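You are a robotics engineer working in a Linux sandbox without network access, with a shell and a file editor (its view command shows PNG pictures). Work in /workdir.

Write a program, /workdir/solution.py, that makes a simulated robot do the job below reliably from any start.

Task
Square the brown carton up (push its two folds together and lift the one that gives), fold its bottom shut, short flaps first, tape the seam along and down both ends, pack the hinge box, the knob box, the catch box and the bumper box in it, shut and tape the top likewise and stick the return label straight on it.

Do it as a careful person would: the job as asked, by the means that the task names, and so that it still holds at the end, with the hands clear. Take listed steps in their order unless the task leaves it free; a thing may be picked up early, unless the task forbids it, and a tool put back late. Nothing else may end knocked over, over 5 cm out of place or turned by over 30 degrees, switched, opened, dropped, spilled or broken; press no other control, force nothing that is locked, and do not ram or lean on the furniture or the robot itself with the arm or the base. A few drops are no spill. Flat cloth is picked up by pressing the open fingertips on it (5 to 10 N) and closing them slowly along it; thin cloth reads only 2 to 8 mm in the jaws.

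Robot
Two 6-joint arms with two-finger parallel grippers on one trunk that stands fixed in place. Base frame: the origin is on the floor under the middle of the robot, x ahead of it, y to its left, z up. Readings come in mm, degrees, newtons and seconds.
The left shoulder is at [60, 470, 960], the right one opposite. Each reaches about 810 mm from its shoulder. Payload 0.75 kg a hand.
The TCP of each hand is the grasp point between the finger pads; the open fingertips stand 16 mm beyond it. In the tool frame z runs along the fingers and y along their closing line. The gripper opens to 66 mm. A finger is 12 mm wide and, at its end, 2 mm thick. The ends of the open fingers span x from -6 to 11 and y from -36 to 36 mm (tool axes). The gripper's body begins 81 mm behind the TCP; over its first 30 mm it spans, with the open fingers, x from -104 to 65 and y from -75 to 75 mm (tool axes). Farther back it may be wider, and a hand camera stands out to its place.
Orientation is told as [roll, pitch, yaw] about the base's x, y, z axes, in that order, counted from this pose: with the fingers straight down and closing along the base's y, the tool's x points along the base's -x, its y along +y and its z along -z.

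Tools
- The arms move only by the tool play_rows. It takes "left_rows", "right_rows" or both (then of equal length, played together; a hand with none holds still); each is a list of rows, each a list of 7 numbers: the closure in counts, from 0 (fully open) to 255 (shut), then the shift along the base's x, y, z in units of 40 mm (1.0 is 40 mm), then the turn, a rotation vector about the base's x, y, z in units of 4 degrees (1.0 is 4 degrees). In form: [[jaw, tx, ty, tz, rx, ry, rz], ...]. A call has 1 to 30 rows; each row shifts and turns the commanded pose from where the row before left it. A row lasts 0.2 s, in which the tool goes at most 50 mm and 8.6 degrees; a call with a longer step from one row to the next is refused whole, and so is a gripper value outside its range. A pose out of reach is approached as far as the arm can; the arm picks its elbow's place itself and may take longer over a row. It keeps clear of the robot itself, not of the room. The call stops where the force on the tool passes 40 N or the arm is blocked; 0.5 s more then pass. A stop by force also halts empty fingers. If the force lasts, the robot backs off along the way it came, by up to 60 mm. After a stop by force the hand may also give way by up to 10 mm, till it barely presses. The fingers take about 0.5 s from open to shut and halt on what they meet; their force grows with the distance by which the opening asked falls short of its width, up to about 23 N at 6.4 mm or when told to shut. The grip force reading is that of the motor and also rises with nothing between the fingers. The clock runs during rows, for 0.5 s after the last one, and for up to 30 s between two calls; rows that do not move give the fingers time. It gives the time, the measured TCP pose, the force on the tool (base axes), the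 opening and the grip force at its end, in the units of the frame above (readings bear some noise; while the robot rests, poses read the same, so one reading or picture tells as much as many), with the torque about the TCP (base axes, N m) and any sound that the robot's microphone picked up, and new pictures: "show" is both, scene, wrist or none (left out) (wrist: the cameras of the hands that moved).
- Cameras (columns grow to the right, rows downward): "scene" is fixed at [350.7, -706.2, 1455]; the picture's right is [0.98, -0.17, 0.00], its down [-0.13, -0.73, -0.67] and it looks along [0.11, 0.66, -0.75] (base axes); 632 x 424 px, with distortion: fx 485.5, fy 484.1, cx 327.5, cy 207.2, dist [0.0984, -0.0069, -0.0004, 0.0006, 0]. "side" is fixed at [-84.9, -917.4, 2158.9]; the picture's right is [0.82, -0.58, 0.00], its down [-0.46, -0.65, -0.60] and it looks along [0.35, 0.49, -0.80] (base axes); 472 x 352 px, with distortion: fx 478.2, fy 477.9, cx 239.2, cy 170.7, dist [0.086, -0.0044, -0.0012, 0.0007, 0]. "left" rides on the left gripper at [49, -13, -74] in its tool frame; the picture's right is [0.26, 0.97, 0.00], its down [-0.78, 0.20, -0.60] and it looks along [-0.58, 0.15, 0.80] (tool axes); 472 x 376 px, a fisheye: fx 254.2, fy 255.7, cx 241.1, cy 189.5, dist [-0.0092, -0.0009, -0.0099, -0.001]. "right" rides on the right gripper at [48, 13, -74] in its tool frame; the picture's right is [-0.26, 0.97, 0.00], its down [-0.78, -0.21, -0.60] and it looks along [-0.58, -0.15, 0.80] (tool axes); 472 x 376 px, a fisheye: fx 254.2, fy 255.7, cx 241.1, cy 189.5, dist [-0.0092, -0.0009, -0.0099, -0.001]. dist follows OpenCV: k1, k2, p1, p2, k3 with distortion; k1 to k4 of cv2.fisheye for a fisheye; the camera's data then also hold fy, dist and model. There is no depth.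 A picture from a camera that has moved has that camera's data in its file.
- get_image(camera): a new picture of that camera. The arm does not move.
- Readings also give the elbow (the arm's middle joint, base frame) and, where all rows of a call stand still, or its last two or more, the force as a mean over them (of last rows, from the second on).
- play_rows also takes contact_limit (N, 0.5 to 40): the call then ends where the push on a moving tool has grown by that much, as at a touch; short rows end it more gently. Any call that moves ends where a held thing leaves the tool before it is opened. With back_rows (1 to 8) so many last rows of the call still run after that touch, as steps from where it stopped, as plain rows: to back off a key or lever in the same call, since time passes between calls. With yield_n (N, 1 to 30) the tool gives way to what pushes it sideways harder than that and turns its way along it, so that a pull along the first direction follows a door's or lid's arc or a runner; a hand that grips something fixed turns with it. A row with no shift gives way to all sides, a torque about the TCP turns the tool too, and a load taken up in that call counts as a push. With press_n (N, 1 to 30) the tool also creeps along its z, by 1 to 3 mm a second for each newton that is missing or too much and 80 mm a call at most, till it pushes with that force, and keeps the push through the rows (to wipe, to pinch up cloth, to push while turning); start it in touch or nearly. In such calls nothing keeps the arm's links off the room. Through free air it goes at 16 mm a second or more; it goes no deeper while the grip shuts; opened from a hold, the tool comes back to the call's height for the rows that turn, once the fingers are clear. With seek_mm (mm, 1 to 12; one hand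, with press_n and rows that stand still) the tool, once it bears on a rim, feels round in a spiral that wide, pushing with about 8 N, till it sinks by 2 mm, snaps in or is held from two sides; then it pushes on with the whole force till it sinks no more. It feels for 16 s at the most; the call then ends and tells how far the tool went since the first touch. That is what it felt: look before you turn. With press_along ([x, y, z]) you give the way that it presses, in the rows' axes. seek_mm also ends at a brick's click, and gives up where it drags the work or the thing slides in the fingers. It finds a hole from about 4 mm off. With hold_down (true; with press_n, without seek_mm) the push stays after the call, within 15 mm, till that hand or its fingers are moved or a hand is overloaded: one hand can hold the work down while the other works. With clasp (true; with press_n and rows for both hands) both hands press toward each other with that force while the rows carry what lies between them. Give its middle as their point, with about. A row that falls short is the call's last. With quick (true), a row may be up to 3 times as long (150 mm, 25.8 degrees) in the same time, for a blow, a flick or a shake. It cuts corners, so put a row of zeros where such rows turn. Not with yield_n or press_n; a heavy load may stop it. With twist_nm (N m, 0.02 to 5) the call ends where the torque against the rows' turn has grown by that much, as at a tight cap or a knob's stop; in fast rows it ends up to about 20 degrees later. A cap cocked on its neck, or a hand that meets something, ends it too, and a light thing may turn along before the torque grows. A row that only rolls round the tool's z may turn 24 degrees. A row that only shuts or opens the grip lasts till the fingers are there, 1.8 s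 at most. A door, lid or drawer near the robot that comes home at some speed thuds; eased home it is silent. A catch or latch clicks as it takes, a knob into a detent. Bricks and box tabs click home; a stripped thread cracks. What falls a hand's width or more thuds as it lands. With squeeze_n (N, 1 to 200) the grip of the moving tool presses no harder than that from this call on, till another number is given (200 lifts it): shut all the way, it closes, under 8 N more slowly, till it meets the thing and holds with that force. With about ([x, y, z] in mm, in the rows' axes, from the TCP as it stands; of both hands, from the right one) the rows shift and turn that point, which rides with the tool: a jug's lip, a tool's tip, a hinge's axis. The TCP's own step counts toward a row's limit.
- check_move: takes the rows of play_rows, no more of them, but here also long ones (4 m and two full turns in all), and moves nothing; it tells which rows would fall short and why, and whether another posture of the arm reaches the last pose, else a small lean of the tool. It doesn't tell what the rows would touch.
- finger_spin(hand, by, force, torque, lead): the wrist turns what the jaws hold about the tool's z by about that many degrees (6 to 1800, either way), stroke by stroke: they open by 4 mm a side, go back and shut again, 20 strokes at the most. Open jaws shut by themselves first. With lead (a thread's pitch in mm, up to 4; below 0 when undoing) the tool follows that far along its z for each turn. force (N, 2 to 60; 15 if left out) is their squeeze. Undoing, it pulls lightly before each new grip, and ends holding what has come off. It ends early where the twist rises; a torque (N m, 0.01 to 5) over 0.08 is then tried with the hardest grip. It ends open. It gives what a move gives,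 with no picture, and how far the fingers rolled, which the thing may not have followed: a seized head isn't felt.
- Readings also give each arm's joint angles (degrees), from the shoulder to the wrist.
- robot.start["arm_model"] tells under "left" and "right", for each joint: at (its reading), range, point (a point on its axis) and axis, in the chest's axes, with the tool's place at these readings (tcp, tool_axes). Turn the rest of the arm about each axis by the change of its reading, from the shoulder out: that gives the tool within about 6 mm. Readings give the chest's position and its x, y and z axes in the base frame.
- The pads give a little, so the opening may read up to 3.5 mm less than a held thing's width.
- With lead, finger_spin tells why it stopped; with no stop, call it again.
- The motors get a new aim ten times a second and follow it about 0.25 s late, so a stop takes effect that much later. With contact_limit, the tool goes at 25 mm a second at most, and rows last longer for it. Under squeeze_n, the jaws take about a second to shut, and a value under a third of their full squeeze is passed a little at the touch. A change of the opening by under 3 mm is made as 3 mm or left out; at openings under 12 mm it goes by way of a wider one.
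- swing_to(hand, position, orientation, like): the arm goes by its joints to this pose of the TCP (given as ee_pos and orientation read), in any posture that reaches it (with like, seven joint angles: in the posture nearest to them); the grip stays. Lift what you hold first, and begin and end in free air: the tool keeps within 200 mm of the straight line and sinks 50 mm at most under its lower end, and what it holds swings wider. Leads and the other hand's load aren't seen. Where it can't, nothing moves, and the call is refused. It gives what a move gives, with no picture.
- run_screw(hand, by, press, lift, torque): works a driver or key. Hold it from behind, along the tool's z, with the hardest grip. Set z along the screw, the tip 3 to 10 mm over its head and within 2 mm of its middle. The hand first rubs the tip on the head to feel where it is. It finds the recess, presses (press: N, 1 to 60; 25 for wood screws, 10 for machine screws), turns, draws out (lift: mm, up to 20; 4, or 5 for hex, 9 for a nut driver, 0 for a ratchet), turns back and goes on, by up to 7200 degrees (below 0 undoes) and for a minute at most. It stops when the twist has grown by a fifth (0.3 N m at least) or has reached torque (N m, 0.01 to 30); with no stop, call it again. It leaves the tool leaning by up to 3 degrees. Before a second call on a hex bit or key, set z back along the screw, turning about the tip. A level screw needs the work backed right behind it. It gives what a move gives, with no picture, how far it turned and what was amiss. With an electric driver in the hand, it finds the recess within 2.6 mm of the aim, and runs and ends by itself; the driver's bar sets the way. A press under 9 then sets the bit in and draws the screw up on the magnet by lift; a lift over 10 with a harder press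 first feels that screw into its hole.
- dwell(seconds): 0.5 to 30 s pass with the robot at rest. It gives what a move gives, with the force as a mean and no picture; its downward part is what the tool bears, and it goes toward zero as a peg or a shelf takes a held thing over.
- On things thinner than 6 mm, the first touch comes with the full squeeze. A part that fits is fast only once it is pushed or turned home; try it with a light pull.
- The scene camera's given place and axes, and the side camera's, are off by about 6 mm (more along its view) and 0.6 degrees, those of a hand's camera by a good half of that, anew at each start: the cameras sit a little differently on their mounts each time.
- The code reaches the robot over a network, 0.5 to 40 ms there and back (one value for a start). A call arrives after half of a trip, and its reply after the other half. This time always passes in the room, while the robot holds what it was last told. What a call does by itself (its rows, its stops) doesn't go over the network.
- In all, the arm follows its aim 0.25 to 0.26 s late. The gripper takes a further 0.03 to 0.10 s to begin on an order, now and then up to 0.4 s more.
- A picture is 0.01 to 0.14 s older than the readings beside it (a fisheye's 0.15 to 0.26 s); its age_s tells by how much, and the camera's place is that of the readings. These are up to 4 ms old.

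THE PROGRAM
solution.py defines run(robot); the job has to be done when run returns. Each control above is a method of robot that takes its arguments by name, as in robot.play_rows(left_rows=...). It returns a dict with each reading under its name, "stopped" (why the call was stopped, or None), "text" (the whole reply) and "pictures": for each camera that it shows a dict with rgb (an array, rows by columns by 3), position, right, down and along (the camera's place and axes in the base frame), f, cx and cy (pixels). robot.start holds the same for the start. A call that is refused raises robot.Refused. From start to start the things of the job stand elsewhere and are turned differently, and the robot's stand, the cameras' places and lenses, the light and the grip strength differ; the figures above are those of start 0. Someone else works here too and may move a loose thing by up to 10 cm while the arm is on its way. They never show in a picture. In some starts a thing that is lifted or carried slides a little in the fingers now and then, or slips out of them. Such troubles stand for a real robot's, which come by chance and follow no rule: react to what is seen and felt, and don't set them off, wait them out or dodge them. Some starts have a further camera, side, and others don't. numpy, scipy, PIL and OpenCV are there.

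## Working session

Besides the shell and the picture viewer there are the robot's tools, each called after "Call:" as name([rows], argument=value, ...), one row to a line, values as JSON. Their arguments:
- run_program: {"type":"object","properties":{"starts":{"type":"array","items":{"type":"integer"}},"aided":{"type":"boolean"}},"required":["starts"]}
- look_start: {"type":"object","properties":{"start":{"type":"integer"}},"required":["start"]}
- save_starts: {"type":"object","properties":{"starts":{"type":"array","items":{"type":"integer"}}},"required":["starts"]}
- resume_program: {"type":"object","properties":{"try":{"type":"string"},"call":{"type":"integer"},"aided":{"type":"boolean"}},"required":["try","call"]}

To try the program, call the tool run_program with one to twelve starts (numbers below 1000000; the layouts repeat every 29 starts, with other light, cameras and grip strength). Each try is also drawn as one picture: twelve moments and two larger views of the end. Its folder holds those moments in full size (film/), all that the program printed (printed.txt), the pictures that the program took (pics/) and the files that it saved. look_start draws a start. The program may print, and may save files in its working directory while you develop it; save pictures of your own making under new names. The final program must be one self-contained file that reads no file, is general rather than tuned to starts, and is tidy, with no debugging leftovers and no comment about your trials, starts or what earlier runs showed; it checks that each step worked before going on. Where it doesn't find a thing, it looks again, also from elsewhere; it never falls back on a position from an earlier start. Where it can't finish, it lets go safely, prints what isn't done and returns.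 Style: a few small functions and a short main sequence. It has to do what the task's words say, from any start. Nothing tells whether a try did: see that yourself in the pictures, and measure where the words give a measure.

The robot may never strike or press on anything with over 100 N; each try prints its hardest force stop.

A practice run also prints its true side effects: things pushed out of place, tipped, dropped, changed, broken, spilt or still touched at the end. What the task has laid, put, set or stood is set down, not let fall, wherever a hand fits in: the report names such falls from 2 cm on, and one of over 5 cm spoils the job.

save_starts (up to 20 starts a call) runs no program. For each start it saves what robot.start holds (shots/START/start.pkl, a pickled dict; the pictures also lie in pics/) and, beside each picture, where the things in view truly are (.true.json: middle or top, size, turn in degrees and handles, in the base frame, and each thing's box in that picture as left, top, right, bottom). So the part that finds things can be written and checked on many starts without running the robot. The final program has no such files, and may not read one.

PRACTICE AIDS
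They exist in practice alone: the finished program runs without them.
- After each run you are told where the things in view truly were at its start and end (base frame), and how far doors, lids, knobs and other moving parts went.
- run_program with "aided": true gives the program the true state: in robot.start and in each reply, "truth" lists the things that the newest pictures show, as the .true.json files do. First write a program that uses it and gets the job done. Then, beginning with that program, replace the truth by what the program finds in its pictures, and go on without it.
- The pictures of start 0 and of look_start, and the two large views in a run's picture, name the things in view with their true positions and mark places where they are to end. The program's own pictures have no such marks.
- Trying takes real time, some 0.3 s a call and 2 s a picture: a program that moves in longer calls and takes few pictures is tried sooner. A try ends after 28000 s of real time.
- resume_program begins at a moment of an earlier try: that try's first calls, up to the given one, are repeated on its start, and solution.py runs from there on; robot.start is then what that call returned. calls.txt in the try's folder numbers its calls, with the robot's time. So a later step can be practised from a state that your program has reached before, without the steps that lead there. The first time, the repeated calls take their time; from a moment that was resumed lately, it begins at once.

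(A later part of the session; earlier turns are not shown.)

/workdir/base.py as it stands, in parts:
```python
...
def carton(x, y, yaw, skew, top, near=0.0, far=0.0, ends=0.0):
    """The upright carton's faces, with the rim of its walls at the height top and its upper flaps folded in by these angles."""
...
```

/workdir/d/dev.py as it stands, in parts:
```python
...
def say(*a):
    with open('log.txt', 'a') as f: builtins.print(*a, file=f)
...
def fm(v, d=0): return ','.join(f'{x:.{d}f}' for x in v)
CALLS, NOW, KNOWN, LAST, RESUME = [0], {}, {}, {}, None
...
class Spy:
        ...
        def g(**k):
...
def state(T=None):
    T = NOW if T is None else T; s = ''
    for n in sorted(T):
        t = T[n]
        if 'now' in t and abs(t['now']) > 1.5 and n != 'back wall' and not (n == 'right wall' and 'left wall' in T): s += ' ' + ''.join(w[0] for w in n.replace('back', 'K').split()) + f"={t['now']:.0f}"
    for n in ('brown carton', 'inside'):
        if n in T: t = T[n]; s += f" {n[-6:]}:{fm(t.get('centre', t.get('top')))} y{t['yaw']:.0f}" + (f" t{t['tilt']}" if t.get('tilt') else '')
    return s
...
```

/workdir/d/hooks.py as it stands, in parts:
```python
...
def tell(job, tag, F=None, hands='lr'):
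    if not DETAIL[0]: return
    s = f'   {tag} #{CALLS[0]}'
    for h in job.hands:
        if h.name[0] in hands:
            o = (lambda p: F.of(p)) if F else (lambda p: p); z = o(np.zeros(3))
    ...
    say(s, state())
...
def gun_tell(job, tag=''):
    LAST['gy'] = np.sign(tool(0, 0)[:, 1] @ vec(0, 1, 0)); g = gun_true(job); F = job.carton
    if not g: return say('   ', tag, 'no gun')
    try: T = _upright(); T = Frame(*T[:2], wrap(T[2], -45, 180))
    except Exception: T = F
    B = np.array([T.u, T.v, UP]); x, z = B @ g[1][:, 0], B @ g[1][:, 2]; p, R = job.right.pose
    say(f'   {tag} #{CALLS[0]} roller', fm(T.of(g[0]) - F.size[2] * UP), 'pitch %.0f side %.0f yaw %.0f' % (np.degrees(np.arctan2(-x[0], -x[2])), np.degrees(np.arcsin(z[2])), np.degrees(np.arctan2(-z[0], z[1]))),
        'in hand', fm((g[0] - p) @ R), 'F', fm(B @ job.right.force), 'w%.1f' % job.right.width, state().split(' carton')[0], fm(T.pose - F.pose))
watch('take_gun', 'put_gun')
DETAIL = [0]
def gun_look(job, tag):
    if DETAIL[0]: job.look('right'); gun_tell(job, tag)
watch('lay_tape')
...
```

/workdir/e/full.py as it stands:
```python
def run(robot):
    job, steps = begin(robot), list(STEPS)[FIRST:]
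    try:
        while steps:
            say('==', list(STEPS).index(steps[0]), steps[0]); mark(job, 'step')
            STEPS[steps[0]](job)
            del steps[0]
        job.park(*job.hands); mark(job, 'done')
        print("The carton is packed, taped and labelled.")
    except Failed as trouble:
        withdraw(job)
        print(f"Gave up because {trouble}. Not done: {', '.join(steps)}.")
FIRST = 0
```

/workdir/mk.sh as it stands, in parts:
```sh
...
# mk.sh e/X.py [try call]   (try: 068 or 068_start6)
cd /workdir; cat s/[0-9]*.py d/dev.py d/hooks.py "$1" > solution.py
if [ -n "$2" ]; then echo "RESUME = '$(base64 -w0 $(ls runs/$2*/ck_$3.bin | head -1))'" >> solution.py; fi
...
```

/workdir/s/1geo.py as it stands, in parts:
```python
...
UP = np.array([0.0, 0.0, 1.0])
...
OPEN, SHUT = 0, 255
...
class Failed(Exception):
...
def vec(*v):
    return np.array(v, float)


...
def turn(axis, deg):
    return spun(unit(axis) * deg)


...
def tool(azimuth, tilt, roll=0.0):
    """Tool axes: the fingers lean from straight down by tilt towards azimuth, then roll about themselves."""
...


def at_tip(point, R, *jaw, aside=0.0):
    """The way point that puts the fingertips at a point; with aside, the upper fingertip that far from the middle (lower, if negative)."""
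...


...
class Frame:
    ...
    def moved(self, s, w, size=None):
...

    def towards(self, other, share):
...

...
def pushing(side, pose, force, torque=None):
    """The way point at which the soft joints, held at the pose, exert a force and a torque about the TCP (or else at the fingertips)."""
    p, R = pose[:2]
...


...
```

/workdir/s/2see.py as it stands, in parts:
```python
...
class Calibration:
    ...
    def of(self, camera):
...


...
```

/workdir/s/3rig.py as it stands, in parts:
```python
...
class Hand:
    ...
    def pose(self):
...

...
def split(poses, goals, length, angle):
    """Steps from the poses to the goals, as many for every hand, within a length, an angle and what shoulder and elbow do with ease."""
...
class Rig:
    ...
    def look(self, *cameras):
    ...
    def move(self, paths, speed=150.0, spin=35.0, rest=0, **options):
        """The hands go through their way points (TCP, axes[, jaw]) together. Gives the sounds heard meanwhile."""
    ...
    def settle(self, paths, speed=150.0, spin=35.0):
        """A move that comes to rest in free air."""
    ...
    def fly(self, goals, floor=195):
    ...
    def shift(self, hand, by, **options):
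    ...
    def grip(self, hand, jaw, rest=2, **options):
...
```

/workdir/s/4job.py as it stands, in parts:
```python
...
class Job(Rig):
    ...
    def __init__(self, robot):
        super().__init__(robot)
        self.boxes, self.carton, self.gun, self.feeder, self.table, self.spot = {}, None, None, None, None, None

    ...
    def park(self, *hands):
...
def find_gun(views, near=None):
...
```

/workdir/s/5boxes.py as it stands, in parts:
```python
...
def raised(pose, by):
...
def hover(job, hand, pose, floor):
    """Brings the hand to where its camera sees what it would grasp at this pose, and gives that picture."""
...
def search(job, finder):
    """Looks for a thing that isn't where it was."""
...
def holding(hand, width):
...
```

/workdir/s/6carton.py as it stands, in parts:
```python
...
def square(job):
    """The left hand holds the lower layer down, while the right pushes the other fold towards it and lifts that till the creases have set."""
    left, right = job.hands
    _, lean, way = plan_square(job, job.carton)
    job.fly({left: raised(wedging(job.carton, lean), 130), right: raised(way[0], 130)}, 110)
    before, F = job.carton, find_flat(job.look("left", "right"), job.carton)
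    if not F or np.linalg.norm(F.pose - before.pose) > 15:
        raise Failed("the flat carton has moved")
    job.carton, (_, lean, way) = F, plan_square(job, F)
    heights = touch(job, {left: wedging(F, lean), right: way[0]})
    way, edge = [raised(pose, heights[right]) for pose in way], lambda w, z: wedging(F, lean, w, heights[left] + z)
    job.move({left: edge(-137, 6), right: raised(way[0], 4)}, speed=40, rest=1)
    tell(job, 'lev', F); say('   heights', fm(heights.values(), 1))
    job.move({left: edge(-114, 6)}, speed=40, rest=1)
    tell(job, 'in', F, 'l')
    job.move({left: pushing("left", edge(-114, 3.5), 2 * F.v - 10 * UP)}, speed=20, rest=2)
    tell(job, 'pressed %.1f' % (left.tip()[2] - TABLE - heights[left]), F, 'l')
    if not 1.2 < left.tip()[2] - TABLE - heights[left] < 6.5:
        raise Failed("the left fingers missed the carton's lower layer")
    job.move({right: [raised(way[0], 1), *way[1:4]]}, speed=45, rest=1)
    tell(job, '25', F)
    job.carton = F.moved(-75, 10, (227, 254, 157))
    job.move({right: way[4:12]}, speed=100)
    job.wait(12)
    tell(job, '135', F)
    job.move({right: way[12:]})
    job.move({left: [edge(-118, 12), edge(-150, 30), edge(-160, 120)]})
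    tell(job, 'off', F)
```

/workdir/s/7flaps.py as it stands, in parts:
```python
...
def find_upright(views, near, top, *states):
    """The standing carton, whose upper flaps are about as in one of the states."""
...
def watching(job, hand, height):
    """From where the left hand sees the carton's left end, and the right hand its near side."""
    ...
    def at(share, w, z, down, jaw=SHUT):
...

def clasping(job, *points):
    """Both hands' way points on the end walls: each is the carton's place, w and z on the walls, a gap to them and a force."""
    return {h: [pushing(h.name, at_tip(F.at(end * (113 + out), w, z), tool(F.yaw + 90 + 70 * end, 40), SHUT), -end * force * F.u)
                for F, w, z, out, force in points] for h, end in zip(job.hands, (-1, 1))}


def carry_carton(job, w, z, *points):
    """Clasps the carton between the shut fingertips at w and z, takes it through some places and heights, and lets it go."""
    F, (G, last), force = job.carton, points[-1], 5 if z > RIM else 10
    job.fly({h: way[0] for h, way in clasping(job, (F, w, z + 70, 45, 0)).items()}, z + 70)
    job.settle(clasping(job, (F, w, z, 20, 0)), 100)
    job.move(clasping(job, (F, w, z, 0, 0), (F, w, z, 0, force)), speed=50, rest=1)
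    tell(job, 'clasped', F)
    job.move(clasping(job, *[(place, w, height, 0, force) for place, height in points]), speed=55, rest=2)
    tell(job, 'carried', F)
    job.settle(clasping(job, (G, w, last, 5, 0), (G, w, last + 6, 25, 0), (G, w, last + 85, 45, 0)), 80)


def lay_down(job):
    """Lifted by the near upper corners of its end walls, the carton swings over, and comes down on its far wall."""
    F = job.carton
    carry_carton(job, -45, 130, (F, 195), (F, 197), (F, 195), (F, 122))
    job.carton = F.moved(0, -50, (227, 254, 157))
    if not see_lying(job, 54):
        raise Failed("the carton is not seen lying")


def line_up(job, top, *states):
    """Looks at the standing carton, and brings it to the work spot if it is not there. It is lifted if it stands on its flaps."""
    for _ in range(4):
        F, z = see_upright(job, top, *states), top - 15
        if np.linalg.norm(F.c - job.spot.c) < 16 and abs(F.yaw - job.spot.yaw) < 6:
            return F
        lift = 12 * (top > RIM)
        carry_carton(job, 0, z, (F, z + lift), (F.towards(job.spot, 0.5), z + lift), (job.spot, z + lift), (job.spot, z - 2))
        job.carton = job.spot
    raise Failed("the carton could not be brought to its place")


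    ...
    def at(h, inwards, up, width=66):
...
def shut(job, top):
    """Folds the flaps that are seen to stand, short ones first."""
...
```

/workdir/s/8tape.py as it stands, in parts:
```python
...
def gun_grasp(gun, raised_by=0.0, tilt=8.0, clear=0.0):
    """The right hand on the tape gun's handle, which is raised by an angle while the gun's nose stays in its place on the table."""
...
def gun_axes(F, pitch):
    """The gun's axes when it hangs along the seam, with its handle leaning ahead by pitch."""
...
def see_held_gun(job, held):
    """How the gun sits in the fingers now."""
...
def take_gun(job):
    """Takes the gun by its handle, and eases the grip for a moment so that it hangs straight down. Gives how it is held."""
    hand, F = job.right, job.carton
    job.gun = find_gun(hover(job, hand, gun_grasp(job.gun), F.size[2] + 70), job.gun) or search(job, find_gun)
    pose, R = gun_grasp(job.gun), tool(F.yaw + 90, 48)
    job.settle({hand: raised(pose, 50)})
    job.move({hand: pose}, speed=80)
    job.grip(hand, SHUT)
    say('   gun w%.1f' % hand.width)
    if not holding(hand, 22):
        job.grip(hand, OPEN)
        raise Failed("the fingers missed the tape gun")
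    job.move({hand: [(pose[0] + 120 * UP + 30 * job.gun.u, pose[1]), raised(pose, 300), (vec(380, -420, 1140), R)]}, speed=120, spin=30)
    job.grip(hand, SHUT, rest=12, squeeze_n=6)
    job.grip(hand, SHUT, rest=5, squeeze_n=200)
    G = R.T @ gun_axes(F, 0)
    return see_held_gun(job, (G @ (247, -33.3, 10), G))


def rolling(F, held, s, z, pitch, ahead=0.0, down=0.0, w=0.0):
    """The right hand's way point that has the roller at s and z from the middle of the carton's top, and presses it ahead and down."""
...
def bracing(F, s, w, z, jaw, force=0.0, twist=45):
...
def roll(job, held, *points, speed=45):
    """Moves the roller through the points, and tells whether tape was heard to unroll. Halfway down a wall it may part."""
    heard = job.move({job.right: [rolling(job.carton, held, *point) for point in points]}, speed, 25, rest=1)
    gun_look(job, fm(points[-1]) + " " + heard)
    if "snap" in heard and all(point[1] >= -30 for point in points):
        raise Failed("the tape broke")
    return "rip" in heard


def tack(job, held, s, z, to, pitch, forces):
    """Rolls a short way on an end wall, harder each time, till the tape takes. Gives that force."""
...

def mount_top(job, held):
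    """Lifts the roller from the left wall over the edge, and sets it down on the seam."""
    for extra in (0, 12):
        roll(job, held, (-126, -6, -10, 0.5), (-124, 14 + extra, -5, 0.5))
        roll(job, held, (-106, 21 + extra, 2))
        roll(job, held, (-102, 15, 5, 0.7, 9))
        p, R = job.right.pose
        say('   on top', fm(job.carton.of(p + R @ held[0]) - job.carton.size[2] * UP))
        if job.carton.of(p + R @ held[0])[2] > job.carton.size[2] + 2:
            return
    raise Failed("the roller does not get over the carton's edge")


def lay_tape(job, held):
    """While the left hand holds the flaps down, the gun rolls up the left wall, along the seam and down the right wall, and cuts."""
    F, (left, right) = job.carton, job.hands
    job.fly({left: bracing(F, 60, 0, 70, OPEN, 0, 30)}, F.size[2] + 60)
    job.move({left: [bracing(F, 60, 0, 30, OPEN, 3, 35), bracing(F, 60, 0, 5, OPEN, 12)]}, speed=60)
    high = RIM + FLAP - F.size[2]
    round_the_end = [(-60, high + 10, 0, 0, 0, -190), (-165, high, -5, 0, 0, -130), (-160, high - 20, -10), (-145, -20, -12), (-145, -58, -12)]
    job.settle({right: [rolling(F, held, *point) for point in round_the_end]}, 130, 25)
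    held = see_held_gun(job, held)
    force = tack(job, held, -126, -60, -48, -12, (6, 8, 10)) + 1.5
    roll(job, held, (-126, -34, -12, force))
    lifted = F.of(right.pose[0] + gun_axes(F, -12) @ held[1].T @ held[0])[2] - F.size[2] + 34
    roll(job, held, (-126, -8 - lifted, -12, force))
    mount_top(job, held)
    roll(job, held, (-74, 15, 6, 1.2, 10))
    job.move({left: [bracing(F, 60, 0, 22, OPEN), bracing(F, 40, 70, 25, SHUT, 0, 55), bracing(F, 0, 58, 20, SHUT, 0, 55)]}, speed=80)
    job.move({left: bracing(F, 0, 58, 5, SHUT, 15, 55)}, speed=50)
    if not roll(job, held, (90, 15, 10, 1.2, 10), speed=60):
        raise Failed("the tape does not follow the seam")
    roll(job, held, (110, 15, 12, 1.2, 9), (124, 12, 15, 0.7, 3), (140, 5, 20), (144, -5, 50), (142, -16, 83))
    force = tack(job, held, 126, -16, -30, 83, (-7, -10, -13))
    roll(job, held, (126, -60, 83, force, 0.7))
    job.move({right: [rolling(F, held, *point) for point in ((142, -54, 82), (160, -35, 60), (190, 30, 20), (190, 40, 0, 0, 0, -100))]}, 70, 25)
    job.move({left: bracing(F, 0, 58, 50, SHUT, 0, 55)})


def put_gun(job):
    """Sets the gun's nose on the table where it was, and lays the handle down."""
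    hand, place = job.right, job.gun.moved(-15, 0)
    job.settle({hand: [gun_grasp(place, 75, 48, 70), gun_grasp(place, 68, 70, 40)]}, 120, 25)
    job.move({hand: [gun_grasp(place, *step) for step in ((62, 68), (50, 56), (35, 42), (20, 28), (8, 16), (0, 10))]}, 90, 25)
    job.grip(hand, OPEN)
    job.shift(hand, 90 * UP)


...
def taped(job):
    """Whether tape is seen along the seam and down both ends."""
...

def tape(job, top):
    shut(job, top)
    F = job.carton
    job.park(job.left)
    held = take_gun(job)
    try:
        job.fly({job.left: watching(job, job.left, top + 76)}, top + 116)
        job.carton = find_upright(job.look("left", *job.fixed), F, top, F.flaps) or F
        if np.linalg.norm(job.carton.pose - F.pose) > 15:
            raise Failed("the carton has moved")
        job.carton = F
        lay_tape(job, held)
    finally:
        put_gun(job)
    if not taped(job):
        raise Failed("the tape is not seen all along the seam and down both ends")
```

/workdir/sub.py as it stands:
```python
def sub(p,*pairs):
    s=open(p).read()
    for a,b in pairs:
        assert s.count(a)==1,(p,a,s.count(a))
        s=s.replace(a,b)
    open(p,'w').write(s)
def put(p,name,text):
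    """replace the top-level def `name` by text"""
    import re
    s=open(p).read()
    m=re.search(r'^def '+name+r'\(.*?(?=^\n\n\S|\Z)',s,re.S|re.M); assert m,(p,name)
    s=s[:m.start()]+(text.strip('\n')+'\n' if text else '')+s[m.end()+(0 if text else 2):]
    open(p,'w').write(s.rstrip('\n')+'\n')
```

```bash
cd /workdir; python3 - <<'E'
from sub import *
sub('s/6carton.py',
("job.move({left: edge(-137, 6), right: raised(way[0], 4)}, speed=40, rest=1)","job.move({left: edge(-137, 6), right: raised(way[0], 7)}, speed=40, rest=1)"),
("job.move({right: [raised(way[0], 1), *way[1:4]]}, speed=45, rest=1)","job.move({right: [raised(way[1], 3), *way[2:4]]}, speed=45, rest=1)"),
("; say('   heights', fm(heights.values(), 1))",""))
put('s/7flaps.py','clasping','''
def clasping(job, w, *points):
    """Both hands' way points on the end walls: each is the carton's place, a height, the hands' swing about the line between them,
    a gap to the walls and a force."""
    return {h: [pushing(h.name, at_tip(F.at(end * (113 + out), w, z), turn(F.u, swing) @ tool(F.yaw + 90 + 90 * end, 39), SHUT), -end * force * F.u)
                for F, z, swing, out, force in points] for h, end in zip(job.hands, (-1, 1))}
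''')
put('s/7flaps.py','carry_carton','''
def carry_carton(job, w, *points):
    """Clasps the carton between the shut fingertips, takes it through some places, heights and swings, and lets it go."""
    (F, z, swing), (G, z1, swing1) = points[0], points[-1]
    job.fly({h: way[0] for h, way in clasping(job, w, (F, z + 70, swing, 45, 0)).items()}, z + 70)
    job.settle(clasping(job, w, (F, z, swing, 20, 0)), 100)
    job.move(clasping(job, w, (F, z, swing, 0, 0), (F, z, swing, 0, 9)), speed=50, rest=1)
    tell(job, 'clasped', F)
    job.move(clasping(job, w, *[(*point, 0, 9) for point in points[1:]]), speed=55, spin=20, rest=2)
    tell(job, 'carried', F)
    job.settle(clasping(job, w, (G, z1, swing1, 5, 0), (G, z1 + 6, swing1, 25, 0), (G, z1 + 85, 10, 45, 0)), 80)
''')
sub('s/7flaps.py',
('''"""Lifted by the near upper corners of its end walls, the carton swings over, and comes down on its far wall."""''','''"""Lifted and turned by the near upper corners of its end walls, the carton swings over, and comes down on its far wall."""'''),
("carry_carton(job, -45, 130, (F, 195), (F, 197), (F, 195), (F, 122))","carry_carton(job, -45, (F, 130, 28), (F, 170, 15), (F, 192, -20), (F, 190, -20), (F, 125, -20))"),
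("carry_carton(job, 0, z, (F, z + lift), (F.towards(job.spot, 0.5), z + lift), (job.spot, z + lift), (job.spot, z - 2))",
 "carry_carton(job, 0, (F, z, 18), *[(F.towards(job.spot, k), z + lift, 18) for k in (0, 0.5, 1)], (job.spot, z, 18))"))
put('s/8tape.py','take_gun','''
def hang_gun(job):
    """Eases the grip for a moment, so that the gun hangs straight down. Gives how it is held."""
    hand, R = job.right, tool(job.carton.yaw + 90, 48)
    job.move({hand: (vec(380, -420, 1140), R)}, speed=120, spin=30)
    job.grip(hand, SHUT, rest=12, squeeze_n=6)
    job.grip(hand, SHUT, rest=5, squeeze_n=200)
    G = R.T @ gun_axes(job.carton, 0)
    return see_held_gun(job, (G @ (247, -33.3, 10), G))


def take_gun(job):
    hand = job.right
    job.gun = find_gun(hover(job, hand, gun_grasp(job.gun), job.carton.size[2] + 70), job.gun) or search(job, find_gun)
    job.gun_rest, pose = job.gun_rest or job.gun, gun_grasp(job.gun)
    job.fly({hand: raised(pose, 50)}, 60)
    job.move({hand: pose}, speed=80)
    job.grip(hand, SHUT)
    if not holding(hand, 22):
        job.grip(hand, OPEN)
        job.gun_rest = None
        raise Failed("the fingers missed the tape gun")
    job.move({hand: [(pose[0] + 120 * UP + 30 * job.gun.u, pose[1]), raised(pose, 300)]}, speed=120)
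    return hang_gun(job)
''')
put('s/8tape.py','mount_top','''
def roller(job, held):
    """Where the roller is, from the middle of the carton's top."""
    p, R = job.right.pose
    return job.carton.of(p + R @ held[0]) - job.carton.size[2] * UP


def steer(job, held, s, z, pitch):
    """Brings the roller to a place in free air against the tape's pull."""
    aim = vec(s, z)
    for _ in range(4):
        roll(job, held, (*aim, pitch))
        miss = (s, z) - roller(job, held)[::2]
        if abs(miss).max() < 4:
            return
        aim += np.clip(miss, -12, 12)


def mount_top(job, held):
    """Lifts the roller from the left wall over the edge, and sets it down on the seam."""
    for extra in (0, 10):
        roll(job, held, (-126, -6, -10, 0.5), (-124, 14 + extra, -5, 0.5))
        steer(job, held, -100 + extra, 23 + extra, 2)
        roll(job, held, (-100 + extra, 15, 5, 0.7, 9))
        if roller(job, held)[2] > 4:
            return
    raise Failed("the roller does not get over the carton's edge")
''')
sub('s/8tape.py',
("(140, 5, 20), (144, -5, 50), (142, -16, 83))\n    force = tack(job, held, 126, -16, -30, 83, (-7, -10, -13))","(140, 5, 20), (144, -8, 50))\n    steer(job, held, 138, -17, 83)\n    force = tack(job, held, 126, -22, -34, 83, (-7, -10, -13))"),
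('''    job.move({right: [rolling(F, held, *point) for point in ((142, -54, 82), (160, -35, 60), (190, 30, 20), (190, 40, 0, 0, 0, -100))]}, 70, 25)
    job.move({left: bracing(F, 0, 58, 50, SHUT, 0, 55)})
''','''    roll(job, held, (142, -54, 82))


def leave_carton(job, held):
    """Takes the gun away, which parts the tape, and then the hand that holds the carton."""
    F, s = job.carton, roller(job, held)[0]
    way = [(160, -35, 60), (190, 30, 20), (190, 40, 0, 0, 0, -100)] if s > 118 else [(s - 10, 45, 0), (s - 10, 45, 0, 0, 0, -150)]
    job.move({job.right: [rolling(F, held, *point) for point in way]}, 70, 25)
    job.settle({job.left: raised(job.left.pose, 50)})
'''),
('''    hand, place = job.right, job.gun.moved(-15, 0)
''','''    hand, place = job.right, job.gun_rest.moved(-15, 0)
'''),
('''    job.grip(hand, OPEN)
    job.shift(hand, 90 * UP)
''','''    job.grip(hand, OPEN)
    job.shift(hand, 90 * UP)
    job.gun, job.gun_rest = job.gun_rest, None
'''))
put('s/8tape.py','tape','''
def tape(job, top):
    shut(job, top)
    F = job.carton
    job.park(job.left)
    held = take_gun(job)
    job.fly({job.left: watching(job, job.left, top + 76)}, top + 116)
    job.carton = find_upright(job.look("left", *job.fixed), F, top, F.flaps) or F
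    if np.linalg.norm(job.carton.pose - F.pose) > 15:
        put_gun(job)
        raise Failed("the carton has moved")
    job.carton = F
    try:
        lay_tape(job, held)
    except Failed:
        leave_carton(job, held)
        if holding(job.right, 24):
            hang_gun(job)
            put_gun(job)
        raise
    leave_carton(job, held)
    put_gun(job)
    if not taped(job):
        raise Failed("the tape is not seen all along the seam and down both ends")
''')
sub('s/4job.py',("self.boxes, self.carton, self.gun, self.feeder, self.table, self.spot = {}, None, None, None, None, None",
"self.boxes = {}\n        self.carton = self.gun = self.feeder = self.table = self.spot = self.gun_rest = None"))
sub('s/8tape.py',('gun_look(job, fm(points[-1]) + " " + heard)','gun_look(job, fm(points[-1]) + " " + heard.replace(", ", "") + " rd " + fm(roller(job, held)))'))
sub('d/hooks.py',("    if DETAIL[0]: job.look('right'); gun_tell(job, tag)","    if DETAIL[0] or GUN[0]: job.look('right'); gun_tell(job, tag)"),("DETAIL = [0]","DETAIL, GUN = [0], [0]"),
("""'pitch %.0f side %.0f yaw %.0f' %""","""'p%.0f s%.0f y%.0f' %"""),
("""'in hand', fm((g[0] - p) @ R), 'F', fm(B @ job.right.force), 'w%.1f' % job.right.width, state().split(' carton')[0], fm(T.pose - F.pose))""",
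 """'h', fm((g[0] - p) @ R), 'F', fm(B @ job.right.force), 'w%.0f' % job.right.width)"""),("#{CALLS[0]} roller'","#{CALLS[0]} tr'"))
E
sed -i 's/^FIRST = 0/FIRST = 0; GUN[0] = 1; cv2.setNumThreads(1)/' e/full.py; ./mk.sh e/full.py
```

```text
(no output)
```

Call:
run_program(starts=[0,1,2,3,4,5], aided=true)

```text
start 0: the program ran to its end; ended at 519 s after 261 calls; force stops 0; side effects: none; picture: runs/101_start0/film.png
truly, at the start (base frame, mm): brown carton middle [426.0, -142.0, 742.0], turned -74.0 degrees; hinge box middle [485.0, 105.0, 755.0], turned 172.0 degrees; brown carton inside top [384.0, -154.0, 818.0], turned -74.0 degrees; knob box middle [460.0, 200.0, 760.0], turned -112.0 degrees; catch box middle [572.0, -20.0, 754.0], turned 88.0 degrees; bumper box middle [546.0, 325.0, 752.0], turned -33.0 degrees; return label middle [665.0, 201.0, 815.0], turned -70.0 degrees; brown carton left bottom flap middle [335.0, -132.0, 748.0], turned to 0.0 degrees (shut 90.0, open 0.0); brown carton front bottom flap middle [341.0, -167.0, 742.0], turned to 0.0 degrees (shut 90.0, open 0.0); brown carton left wall middle [417.0, -108.0, 748.0], turned to 2.0 degrees (shut 90.0, open 0.0); brown carton left top flap middle [498.0, -84.0, 748.0], turned to 0.0 degrees (shut 90.0, open 0.0); label feeder middle [689.0, 210.0, 777.0], turned -70.0 degrees; brown carton front top flap middle [512.0, -117.0, 742.0], turned to 0.0 degrees (shut 90.0, open 0.0); brown carton back bottom flap middle [383.0, -310.0, 751.0], turned to 0.0 degrees (shut 90.0, open 0.0); brown carton back wall middle [468.0, -286.0, 751.0], turned to 178.0 degrees (shut 90.0, open 0.0); brown carton right bottom flap middle [396.0, -343.0, 744.0], turned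 to -0.0 degrees (shut 90.0, open 0.0)
truly, at the end (base frame, mm): brown carton middle [340.0, -131.0, 866.0], turned -49.0 degrees; hinge box middle [358.0, 277.0, 755.0], turned -90.0 degrees; brown carton inside top [398.0, -81.0, 911.0], turned -49.0 degrees; knob box middle [460.0, 200.0, 760.0], turned -112.0 degrees; catch box middle [433.0, 339.0, 754.0], turned 90.0 degrees; bumper box middle [546.0, 325.0, 752.0], turned -33.0 degrees; return label middle [665.0, 201.0, 815.0], turned -70.0 degrees; brown carton front bottom flap middle [363.0, -111.0, 940.0], turned to 53.3 degrees (shut 90.0, open 0.0); brown carton right bottom flap middle [450.0, -138.0, 909.0], turned to 96.0 degrees (shut 90.0, open 0.0); brown carton right wall middle [473.0, -168.0, 866.0], turned to 87.4 degrees (shut 90.0, open 0.0); brown carton left wall middle [327.0, 1.0, 866.0], turned to 87.4 degrees (shut 90.0, open 0.0); brown carton left bottom flap middle [350.0, -29.0, 909.0], turned to 95.8 degrees (shut 90.0, open 0.0); brown carton right top flap middle [473.0, -168.0, 782.0], turned to -0.0 degrees (shut 90.0, open 0.0); brown carton front top flap middle [340.0, -131.0, 778.0], turned to 0.9 degrees (shut 90.0, open 0.0); brown carton back bottom flap middle [437.0, -56.0, 940.0], turned to 53.2 degrees (shut 90.0, open 0.0); brown carton left top flap middle [327.0, 1.0, 782.0], turned to -0.0 degrees (shut 90.0, open 0.0)
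truly, parts that move: brown carton left bottom flap turns from 90 (shut) to 0 (open) degrees: 0 at the start, 0 to 158 on the way, 95.8 at the end; brown carton front bottom flap turns from 90 (shut) to 0 (open) degrees: 0 at the start, -0.2 to 90.6 on the way, 53.3 at the end; brown carton left wall turns from 90 (shut) to 0 (open) degrees: 2 at the start, 2 to 135 on the way, 87.4 at the end; brown carton left top flap turns from 90 (shut) to 0 (open) degrees: 0 at the start, 0 to 0 on the way, -0 at the end; brown carton front top flap turns from 90 (shut) to 0 (open) degrees: 0 at the start, 0 to 4.1 on the way, 0.9 at the end; brown carton back bottom flap turns from 90 (shut) to 0 (open) degrees: 0 at the start, -9.5 to 90.7 on the way, 53.2 at the end; brown carton back wall turns from 90 (shut) to 0 (open) degrees: 178 at the start, 45 to 178 on the way, 92.6 at the end; brown carton right bottom flap turns from 90 (shut) to 0 (open) degrees: -0 at the start, -0 to 158.6 on the way, 96 at the end
Trying again: the tape does not stick.
Trying again: the tape does not stick.
Gave up because the tape does not stick. Not done: shut and tape the bottom, turn it over, pack the boxes, shut and tape the top, stick the label on.

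start 1: the program ran to its end; ended at 455 s after 235 calls; force stops 3, the hardest at 49 N; side effects: none; picture: runs/101_start1/film.png
truly, at the start (base frame, mm): brown carton middle [450.0, -135.0, 742.0], turned -90.0 degrees; hinge box middle [319.0, 89.0, 755.0], turned -163.0 degrees; brown carton inside top [405.0, -135.0, 818.0], turned -90.0 degrees; knob box middle [313.0, 219.0, 760.0], turned -121.0 degrees; catch box middle [469.0, 25.0, 754.0], turned 173.0 degrees; bumper box middle [478.0, 203.0, 752.0], turned 130.0 degrees; return label middle [570.0, 155.0, 815.0], turned -90.0 degrees; brown carton left bottom flap middle [365.0, -100.0, 748.0], turned to 0.0 degrees (shut 90.0, open 0.0); brown carton front bottom flap middle [361.0, -135.0, 742.0], turned to 0.0 degrees (shut 90.0, open 0.0); brown carton left wall middle [450.0, -100.0, 748.0], turned to 2.0 degrees (shut 90.0, open 0.0); brown carton back bottom flap middle [361.0, -285.0, 751.0], turned to 0.0 degrees (shut 90.0, open 0.0); brown carton right bottom flap middle [365.0, -320.0, 744.0], turned to -0.0 degrees (shut 90.0, open 0.0); brown carton back wall middle [450.0, -285.0, 751.0], turned to 178.0 degrees (shut 90.0, open 0.0); brown carton left top flap middle [535.0, -100.0, 748.0], turned to 0.0 degrees (shut 90.0, open 0.0); brown carton right wall middle [450.0, -320.0, 744.0], turned to 2.0 degrees (shut 90.0, open 0.0); brown carton front top flap middle [539.0, -135.0, 742.0], turned to 0.0 degrees (shut 90.0, open 0.0)
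truly, at the end (base frame, mm): brown carton middle [327.0, -111.0, 866.0], turned -48.0 degrees; hinge box middle [318.0, 334.0, 755.0], turned 91.0 degrees; brown carton inside top [384.0, -59.0, 911.0], turned -48.0 degrees; knob box middle [313.0, 219.0, 760.0], turned -121.0 degrees; catch box middle [408.0, 280.0, 754.0], turned -89.0 degrees; bumper box middle [478.0, 203.0, 752.0], turned 130.0 degrees; return label middle [570.0, 155.0, 815.0], turned -90.0 degrees; brown carton right bottom flap middle [437.0, -115.0, 909.0], turned to 95.7 degrees (shut 90.0, open 0.0); brown carton right wall middle [461.0, -145.0, 866.0], turned to 87.4 degrees (shut 90.0, open 0.0); brown carton front bottom flap middle [355.0, -85.0, 917.0], turned to 90.4 degrees (shut 90.0, open 0.0); brown carton left wall middle [311.0, 21.0, 866.0], turned to 87.4 degrees (shut 90.0, open 0.0); brown carton left bottom flap middle [335.0, -8.0, 908.0], turned to 97.5 degrees (shut 90.0, open 0.0); blue tape gun middle [485.0, -525.0, 769.0], turned 10.0 degrees; brown carton right top flap middle [461.0, -145.0, 782.0], turned to -0.0 degrees (shut 90.0, open 0.0); brown carton front top flap middle [326.0, -112.0, 778.0], turned to -1.2 degrees (shut 90.0, open 0.0); brown carton back bottom flap middle [417.0, -38.0, 917.0], turned to 90.3 degrees (shut 90.0, open 0.0)
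truly, parts that move: brown carton left bottom flap turns from 90 (shut) to 0 (open) degrees: 0 at the start, 0 to 162 on the way, 97.5 at the end; brown carton front bottom flap turns from 90 (shut) to 0 (open) degrees: 0 at the start, -1.5 to 90.6 on the way, 90.4 at the end; brown carton left wall turns from 90 (shut) to 0 (open) degrees: 2 at the start, 2 to 128.7 on the way, 87.4 at the end; brown carton back bottom flap turns from 90 (shut) to 0 (open) degrees: 0 at the start, -10.7 to 90.5 on the way, 90.3 at the end; brown carton right bottom flap turns from 90 (shut) to 0 (open) degrees: -0 at the start, -0.2 to 157.8 on the way, 95.7 at the end; brown carton back wall turns from 90 (shut) to 0 (open) degrees: 178 at the start, 51.3 to 178 on the way, 92.6 at the end; brown carton left top flap turns from 90 (shut) to 0 (open) degrees: 0 at the start, 0 to 0 on the way, -0 at the end; brown carton right wall turns from 90 (shut) to 0 (open) degrees: 2 at the start, 2 to 128.7 on the way, 87.4 at the end
Trying again: a move was stopped: stopped in row 4 (left hand): the held thing left the tool; the commanded pose is now the measured one.
Trying again: a move was stopped: stopped in row 18 (left hand): the held thing left the tool; the commanded pose is now the measured one.
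Trying again: a move was stopped: stopped in row 20 (right hand): the force on the tool passed its limit at 49 N (the readings are from after the stop); the commanded pose is now the measured one.
Trying again: a move was stopped: stopped in row 20 (right hand): the force on the tool passed its limit at 47 N (the readings are from after the stop); the commanded pose is now the measured one.
Gave up because a move was stopped: stopped in row 20 (right hand): the force on the tool passed its limit at 46 N (the readings are from after the stop); the commanded pose is now the measured one. Not done: turn it over, pack the boxes, shut and tape the top, stick the label on.

start 2: the program ran to its end; ended at 490 s after 238 calls; force stops 3, the hardest at 54 N; side effects: none; picture: runs/101_start2/film.png
truly, at the start (base frame, mm): hinge box middle [336.0, 65.0, 755.0], turned 13.0 degrees; brown carton inside top [358.0, -217.0, 818.0], turned -95.0 degrees; knob box middle [540.0, 119.0, 760.0], turned -12.0 degrees; catch box middle [494.0, -44.0, 754.0], turned 0.0 degrees; bumper box middle [374.0, -51.0, 752.0], turned -154.0 degrees; return label middle [647.0, 75.0, 815.0], turned -85.0 degrees; brown carton back top flap middle [477.0, -378.0, 751.0], turned to 0.0 degrees (shut 90.0, open 0.0); brown carton back wall middle [389.0, -370.0, 751.0], turned to 178.0 degrees (shut 90.0, open 0.0); brown carton back bottom flap middle [300.0, -362.0, 751.0], turned to 0.0 degrees (shut 90.0, open 0.0); brown carton front top flap middle [491.0, -229.0, 742.0], turned to 0.0 degrees (shut 90.0, open 0.0); brown carton left top flap middle [491.0, -194.0, 748.0], turned to 0.0 degrees (shut 90.0, open 0.0); brown carton left wall middle [406.0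, -186.0, 748.0], turned to 2.0 degrees (shut 90.0, open 0.0); brown carton front bottom flap middle [314.0, -212.0, 742.0], turned to 0.0 degrees (shut 90.0, open 0.0); brown carton left bottom flap middle [321.0, -178.0, 748.0], turned to 0.0 degrees (shut 90.0, open 0.0); blue tape gun middle [533.0, -604.0, 769.0], turned 3.0 degrees; leaflet middle [719.0, -226.0, 873.0], turned -87.0 degrees
truly, at the end (base frame, mm): brown carton middle [338.0, -134.0, 866.0], turned -40.0 degrees; hinge box middle [309.0, 272.0, 755.0], turned -90.0 degrees; brown carton inside top [388.0, -76.0, 911.0], turned -40.0 degrees; knob box middle [398.0, 261.0, 760.0], turned -91.0 degrees; catch box middle [305.0, 180.0, 754.0], turned -91.0 degrees; bumper box middle [487.0, 250.0, 752.0], turned 89.0 degrees; return label middle [647.0, 75.0, 815.0], turned -85.0 degrees; brown carton front bottom flap middle [363.0, -105.0, 917.0], turned to 90.4 degrees (shut 90.0, open 0.0); brown carton right wall middle [476.0, -151.0, 866.0], turned to 87.4 degrees (shut 90.0, open 0.0); brown carton left wall middle [306.0, -5.0, 866.0], turned to 87.4 degrees (shut 90.0, open 0.0); brown carton left bottom flap middle [333.0, -31.0, 908.0], turned to 97.2 degrees (shut 90.0, open 0.0); brown carton front top flap middle [338.0, -135.0, 778.0], turned to -0.7 degrees (shut 90.0, open 0.0); brown carton back bottom flap middle [418.0, -51.0, 917.0], turned to 90.3 degrees (shut 90.0, open 0.0); brown carton right top flap middle [476.0, -151.0, 782.0], turned to -0.0 degrees (shut 90.0, open 0.0); brown carton back wall middle [443.0, -22.0, 866.0], turned to 92.6 degrees (shut 90.0, open 0.0); brown carton left top flap middle [306.0, -6.0, 782.0], turned to 1.1 degrees (shut 90.0,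 open 0.0)
truly, parts that move: brown carton back top flap turns from 90 (shut) to 0 (open) degrees: 0 at the start, -4.2 to 2.3 on the way, 2.1 at the end; brown carton back wall turns from 90 (shut) to 0 (open) degrees: 178 at the start, 45 to 178 on the way, 92.6 at the end; brown carton back bottom flap turns from 90 (shut) to 0 (open) degrees: 0 at the start, -11 to 90.7 on the way, 90.3 at the end; brown carton front top flap turns from 90 (shut) to 0 (open) degrees: 0 at the start, -1.4 to 6 on the way, -0.7 at the end; brown carton left top flap turns from 90 (shut) to 0 (open) degrees: 0 at the start, 0 to 7.9 on the way, 1.1 at the end; brown carton left wall turns from 90 (shut) to 0 (open) degrees: 2 at the start, 2 to 135 on the way, 87.4 at the end; brown carton front bottom flap turns from 90 (shut) to 0 (open) degrees: 0 at the start, -2.3 to 90.7 on the way, 90.4 at the end; brown carton left bottom flap turns from 90 (shut) to 0 (open) degrees: 0 at the start, 0 to 160.5 on the way, 97.2 at the end
Trying again: a move was stopped: stopped in row 20 (right hand): the force on the tool passed its limit at 48 N (the readings are from after the stop); the commanded pose is now the measured one.
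Trying again: a move was stopped: stopped in row 20 (right hand): the force on the tool passed its limit at 54 N (the readings are from after the stop); the commanded pose is now the measured one.
Gave up because a move was stopped: stopped in row 20 (right hand): the force on the tool passed its limit at 47 N (the readings are from after the stop); the commanded pose is now the measured one. Not done: turn it over, pack the boxes, shut and tape the top, stick the label on.

start 3: the program ran to its end; ended at 580 s after 309 calls; force stops 0; side effects: none; picture: runs/101_start3/film.png
truly, at the start (base frame, mm): brown carton middle [450.0, -135.0, 742.0], turned -90.0 degrees; hinge box middle [304.0, 26.0, 755.0], turned 94.0 degrees; brown carton inside top [405.0, -135.0, 818.0], turned -90.0 degrees; knob box middle [441.0, 60.0, 760.0], turned -18.0 degrees; catch box middle [573.0, 20.0, 754.0], turned 36.0 degrees; bumper box middle [307.0, 229.0, 752.0], turned 110.0 degrees; return label middle [570.0, 155.0, 815.0], turned -90.0 degrees; brown carton back bottom flap middle [361.0, -285.0, 751.0], turned to 0.0 degrees (shut 90.0, open 0.0); brown carton front bottom flap middle [361.0, -135.0, 742.0], turned to 0.0 degrees (shut 90.0, open 0.0); brown carton back wall middle [450.0, -285.0, 751.0], turned to 178.0 degrees (shut 90.0, open 0.0); brown carton left bottom flap middle [365.0, -100.0, 748.0], turned to 0.0 degrees (shut 90.0, open 0.0); brown carton left wall middle [450.0, -100.0, 748.0], turned to 2.0 degrees (shut 90.0, open 0.0); brown carton back top flap middle [539.0, -285.0, 751.0], turned to 0.0 degrees (shut 90.0, open 0.0); brown carton front top flap middle [539.0, -135.0, 742.0], turned to 0.0 degrees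 (shut 90.0, open 0.0); brown carton left top flap middle [535.0, -100.0, 748.0], turned to 0.0 degrees (shut 90.0, open 0.0); label feeder middle [596.0, 155.0, 777.0], turned -90.0 degrees
truly, at the end (base frame, mm): brown carton middle [323.0, -132.0, 866.0], turned -48.0 degrees; hinge box middle [395.0, 277.0, 755.0], turned -90.0 degrees; brown carton inside top [380.0, -81.0, 911.0], turned -48.0 degrees; knob box middle [304.0, 317.0, 760.0], turned 90.0 degrees; catch box middle [468.0, 350.0, 754.0], turned -90.0 degrees; bumper box middle [307.0, 229.0, 752.0], turned 110.0 degrees; return label middle [570.0, 155.0, 815.0], turned -90.0 degrees; brown carton front bottom flap middle [346.0, -112.0, 940.0], turned to 53.7 degrees (shut 90.0, open 0.0); brown carton right bottom flap middle [430.0, -137.0, 908.0], turned to 98.5 degrees (shut 90.0, open 0.0); brown carton right wall middle [455.0, -165.0, 866.0], turned to 89.5 degrees (shut 90.0, open 0.0); brown carton left wall middle [307.0, 2.0, 866.0], turned to 89.5 degrees (shut 90.0, open 0.0); blue tape gun middle [478.0, -543.0, 769.0], turned 14.0 degrees; brown carton right top flap middle [455.0, -165.0, 782.0], turned to 0.0 degrees (shut 90.0, open 0.0); brown carton left bottom flap middle [331.0, -26.0, 908.0], turned to 97.9 degrees (shut 90.0, open 0.0); brown carton front top flap middle [323.0, -132.0, 778.0], turned to 1.0 degrees (shut 90.0, open 0.0); brown carton back bottom flap middle [416.0, -51.0, 940.0], turned to 53.6 degrees (shut 90.0, open 0.0)
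truly, parts that move: brown carton back bottom flap turns from 90 (shut) to 0 (open) degrees: 0 at the start, -10.8 to 90.9 on the way, 53.6 at the end; brown carton front bottom flap turns from 90 (shut) to 0 (open) degrees: 0 at the start, -1.4 to 91 on the way, 53.7 at the end; brown carton back wall turns from 90 (shut) to 0 (open) degrees: 178 at the start, 48 to 178 on the way, 90.5 at the end; brown carton left bottom flap turns from 90 (shut) to 0 (open) degrees: 0 at the start, 0 to 161.4 on the way, 97.9 at the end; brown carton left wall turns from 90 (shut) to 0 (open) degrees: 2 at the start, 2 to 132 on the way, 89.5 at the end; brown carton back top flap turns from 90 (shut) to 0 (open) degrees: 0 at the start, -2.7 to 3.2 on the way, 0.5 at the end; brown carton front top flap turns from 90 (shut) to 0 (open) degrees: 0 at the start, 0 to 5.6 on the way, 1 at the end; brown carton left top flap turns from 90 (shut) to 0 (open) degrees: 0 at the start, 0 to 0 on the way, -0 at the end
Trying again: the tape broke.
Trying again: the tape broke.
Gave up because the tape broke. Not done: shut and tape the bottom, turn it over, pack the boxes, shut and tape the top, stick the label on.

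start 4: the program ran to its end; ended at 723 s after 356 calls; force stops 3, the hardest at 50 N; side effects: none; picture: runs/101_start4/film.png
truly, at the start (base frame, mm): brown carton middle [422.0, -201.0, 742.0], turned -81.0 degrees; hinge box middle [344.0, 6.0, 755.0], turned -166.0 degrees; brown carton inside top [378.0, -208.0, 818.0], turned -81.0 degrees; knob box middle [459.0, 131.0, 760.0], turned -70.0 degrees; catch box middle [465.0, -20.0, 754.0], turned -64.0 degrees; bumper box middle [576.0, -27.0, 752.0], turned 15.0 degrees; return label middle [562.0, 148.0, 815.0], turned -88.0 degrees; brown carton back wall middle [446.0, -349.0, 751.0], turned to 178.0 degrees (shut 90.0, open 0.0); brown carton back bottom flap middle [358.0, -363.0, 751.0], turned to 0.0 degrees (shut 90.0, open 0.0); brown carton left wall middle [416.0, -166.0, 748.0], turned to 2.0 degrees (shut 90.0, open 0.0); brown carton back top flap middle [533.0, -335.0, 751.0], turned to 0.0 degrees (shut 90.0, open 0.0); brown carton right wall middle [451.0, -384.0, 744.0], turned to 2.0 degrees (shut 90.0, open 0.0); brown carton front bottom flap middle [334.0, -215.0, 742.0], turned to 0.0 degrees (shut 90.0, open 0.0); brown carton left bottom flap middle [332.0, -179.0, 748.0], turned to 0.0 degrees (shut 90.0, open 0.0); brown carton front top flap middle [510.0, -187.0, 742.0], turned to 0.0 degrees (shut 90.0, open 0.0); brown carton right bottom flap middle [367.0, -397.0, 744.0], turned to -0.0 degrees (shut 90.0, open 0.0)
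truly, at the end (base frame, mm): brown carton middle [329.0, -101.0, 866.0], turned -50.0 degrees; hinge box middle [396.0, 278.0, 755.0], turned 90.0 degrees; brown carton inside top [388.0, -51.0, 911.0], turned -50.0 degrees; knob box middle [306.0, 268.0, 760.0], turned -91.0 degrees; catch box middle [482.0, 266.0, 754.0], turned -90.0 degrees; bumper box middle [303.0, 188.0, 752.0], turned -90.0 degrees; return label middle [562.0, 148.0, 815.0], turned -88.0 degrees; brown carton left wall middle [316.0, 34.0, 866.0], turned to 89.0 degrees (shut 90.0, open 0.0); brown carton left bottom flap middle [341.0, 4.0, 910.0], turned to 95.5 degrees (shut 90.0, open 0.0); brown carton right wall middle [461.0, -137.0, 866.0], turned to 89.0 degrees (shut 90.0, open 0.0); brown carton front bottom flap middle [358.0, -76.0, 917.0], turned to 90.6 degrees (shut 90.0, open 0.0); brown carton back bottom flap middle [419.0, -28.0, 917.0], turned to 90.6 degrees (shut 90.0, open 0.0); brown carton back wall middle [448.0, -3.0, 866.0], turned to 91.0 degrees (shut 90.0, open 0.0); brown carton left top flap middle [316.0, 34.0, 782.0], turned to -0.0 degrees (shut 90.0, open 0.0); brown carton right top flap middle [461.0, -137.0, 782.0], turned to -0.0 degrees (shut 90.0, open 0.0); brown carton front top flap middle [329.0, -101.0, 778.0], turned to -1.0 degrees (shut 90.0, open 0.0)
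truly, parts that move: brown carton back wall turns from 90 (shut) to 0 (open) degrees: 178 at the start, 45 to 178 on the way, 91 at the end; brown carton back bottom flap turns from 90 (shut) to 0 (open) degrees: 0 at the start, -11.7 to 90.9 on the way, 90.6 at the end; brown carton left wall turns from 90 (shut) to 0 (open) degrees: 2 at the start, 2 to 135 on the way, 89 at the end; brown carton back top flap turns from 90 (shut) to 0 (open) degrees: 0 at the start, -3 to 5.8 on the way, 1.2 at the end; brown carton right wall turns from 90 (shut) to 0 (open) degrees: 2 at the start, 2 to 135 on the way, 89 at the end; brown carton front bottom flap turns from 90 (shut) to 0 (open) degrees: 0 at the start, -0.9 to 90.9 on the way, 90.6 at the end; brown carton left bottom flap turns from 90 (shut) to 0 (open) degrees: 0 at the start, 0 to 158.7 on the way, 95.5 at the end; brown carton front top flap turns from 90 (shut) to 0 (open) degrees: 0 at the start, -5.6 to 5.5 on the way, -1 at the end
Trying again: the tape broke.
Trying again: the flaps do not stay folded.
Trying again: a move was stopped: stopped in row 20 (right hand): the force on the tool passed its limit at 50 N (the readings are from after the stop); the commanded pose is now the measured one.
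Trying again: a move was stopped: stopped in row 21 (right hand): the force on the tool passed its limit at 46 N (the readings are from after the stop); the commanded pose is now the measured one.
Gave up because a move was stopped: stopped in row 21 (right hand): the force on the tool passed its limit at 47 N (the readings are from after the stop); the commanded pose is now the measured one. Not done: turn it over, pack the boxes, shut and tape the top, stick the label on.

start 5: the program ran to its end; ended at 740 s after 365 calls; force stops 0; side effects: none; picture: runs/101_start5/film.png
truly, at the start (base frame, mm): brown carton middle [434.0, -287.0, 742.0], turned -83.0 degrees; hinge box middle [326.0, -13.0, 755.0], turned 159.0 degrees; brown carton inside top [390.0, -292.0, 818.0], turned -83.0 degrees; knob box middle [405.0, 160.0, 760.0], turned 106.0 degrees; catch box middle [443.0, -32.0, 754.0], turned 75.0 degrees; bumper box middle [586.0, -101.0, 752.0], turned 124.0 degrees; return label middle [535.0, 50.0, 815.0], turned -90.0 degrees; brown carton left wall middle [430.0, -252.0, 748.0], turned to 2.0 degrees (shut 90.0, open 0.0); brown carton back wall middle [452.0, -435.0, 751.0], turned to 178.0 degrees (shut 90.0, open 0.0); brown carton front bottom flap middle [346.0, -297.0, 742.0], turned to 0.0 degrees (shut 90.0, open 0.0); brown carton left bottom flap middle [346.0, -261.0, 748.0], turned to 0.0 degrees (shut 90.0, open 0.0); brown carton back bottom flap middle [363.0, -446.0, 751.0], turned to 0.0 degrees (shut 90.0, open 0.0); label feeder middle [561.0, 50.0, 777.0], turned -90.0 degrees; brown carton left top flap middle [515.0, -242.0, 748.0], turned to 0.0 degrees (shut 90.0, open 0.0); brown carton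 front top flap middle [522.0, -276.0, 742.0], turned to 0.0 degrees (shut 90.0, open 0.0); brown carton back top flap middle [540.0, -425.0, 751.0], turned to 0.0 degrees (shut 90.0, open 0.0)
truly, at the end (base frame, mm): brown carton middle [514.0, -376.0, 742.0], turned 5.0 degrees; hinge box middle [400.0, 239.0, 755.0], turned -90.0 degrees; brown carton inside top [518.0, -420.0, 818.0], turned 5.0 degrees; knob box middle [309.0, 250.0, 760.0], turned -90.0 degrees; catch box middle [487.0, 248.0, 754.0], turned -90.0 degrees; bumper box middle [286.0, 163.0, 760.0], turned -90.0 degrees; return label middle [537.0, 52.0, 815.0], turned -90.0 degrees; brown carton left wall middle [406.0, -386.0, 819.0], turned to 87.6 degrees (shut 90.0, open 0.0); brown carton back wall middle [520.0, -375.0, 895.0], turned to 92.4 degrees (shut 90.0, open 0.0); brown carton left top flap middle [397.0, -302.0, 819.0], turned to -0.3 degrees (shut 90.0, open 0.0); brown carton back top flap middle [512.0, -287.0, 896.0], turned to -0.8 degrees (shut 90.0, open 0.0); brown carton left bottom flap middle [448.0, -426.0, 817.0], turned to 94.4 degrees (shut 90.0, open 0.0); brown carton back bottom flap middle [527.0, -449.0, 865.0], turned to 52.9 degrees (shut 90.0, open 0.0); brown carton right bottom flap middle [595.0, -412.0, 820.0], turned to 94.7 degrees (shut 90.0, open 0.0); brown carton front top flap middle [506.0, -287.0, 743.0], turned to 1.1 degrees (shut 90.0, open 0.0); brown carton front bottom flap middle [522.0, -463.0, 749.0], turned to 11.5 degrees (shut 90.0, open 0.0)
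truly, parts that move: brown carton left wall turns from 90 (shut) to 0 (open) degrees: 2 at the start, 2 to 134.9 on the way, 87.6 at the end; brown carton back wall turns from 90 (shut) to 0 (open) degrees: 178 at the start, 45.1 to 178 on the way, 92.4 at the end; brown carton front bottom flap turns from 90 (shut) to 0 (open) degrees: 0 at the start, -10 to 90.7 on the way, 11.5 at the end; brown carton left bottom flap turns from 90 (shut) to 0 (open) degrees: 0 at the start, 0 to 158.3 on the way, 94.4 at the end; brown carton back bottom flap turns from 90 (shut) to 0 (open) degrees: 0 at the start, -11.3 to 90.7 on the way, 52.9 at the end; brown carton left top flap turns from 90 (shut) to 0 (open) degrees: 0 at the start, -0.3 to 0 on the way, -0.3 at the end; brown carton front top flap turns from 90 (shut) to 0 (open) degrees: 0 at the start, -0.1 to 6.8 on the way, 1.1 at the end; brown carton back top flap turns from 90 (shut) to 0 (open) degrees: 0 at the start, -4.1 to 1.6 on the way, -0.8 at the end
Trying again: the carton could not be brought to its place.
Trying again: the tape broke.
Gave up because the tape does not follow the seam. Not done: shut and tape the bottom, turn it over, pack the boxes, shut and tape the top, stick the label on.
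```

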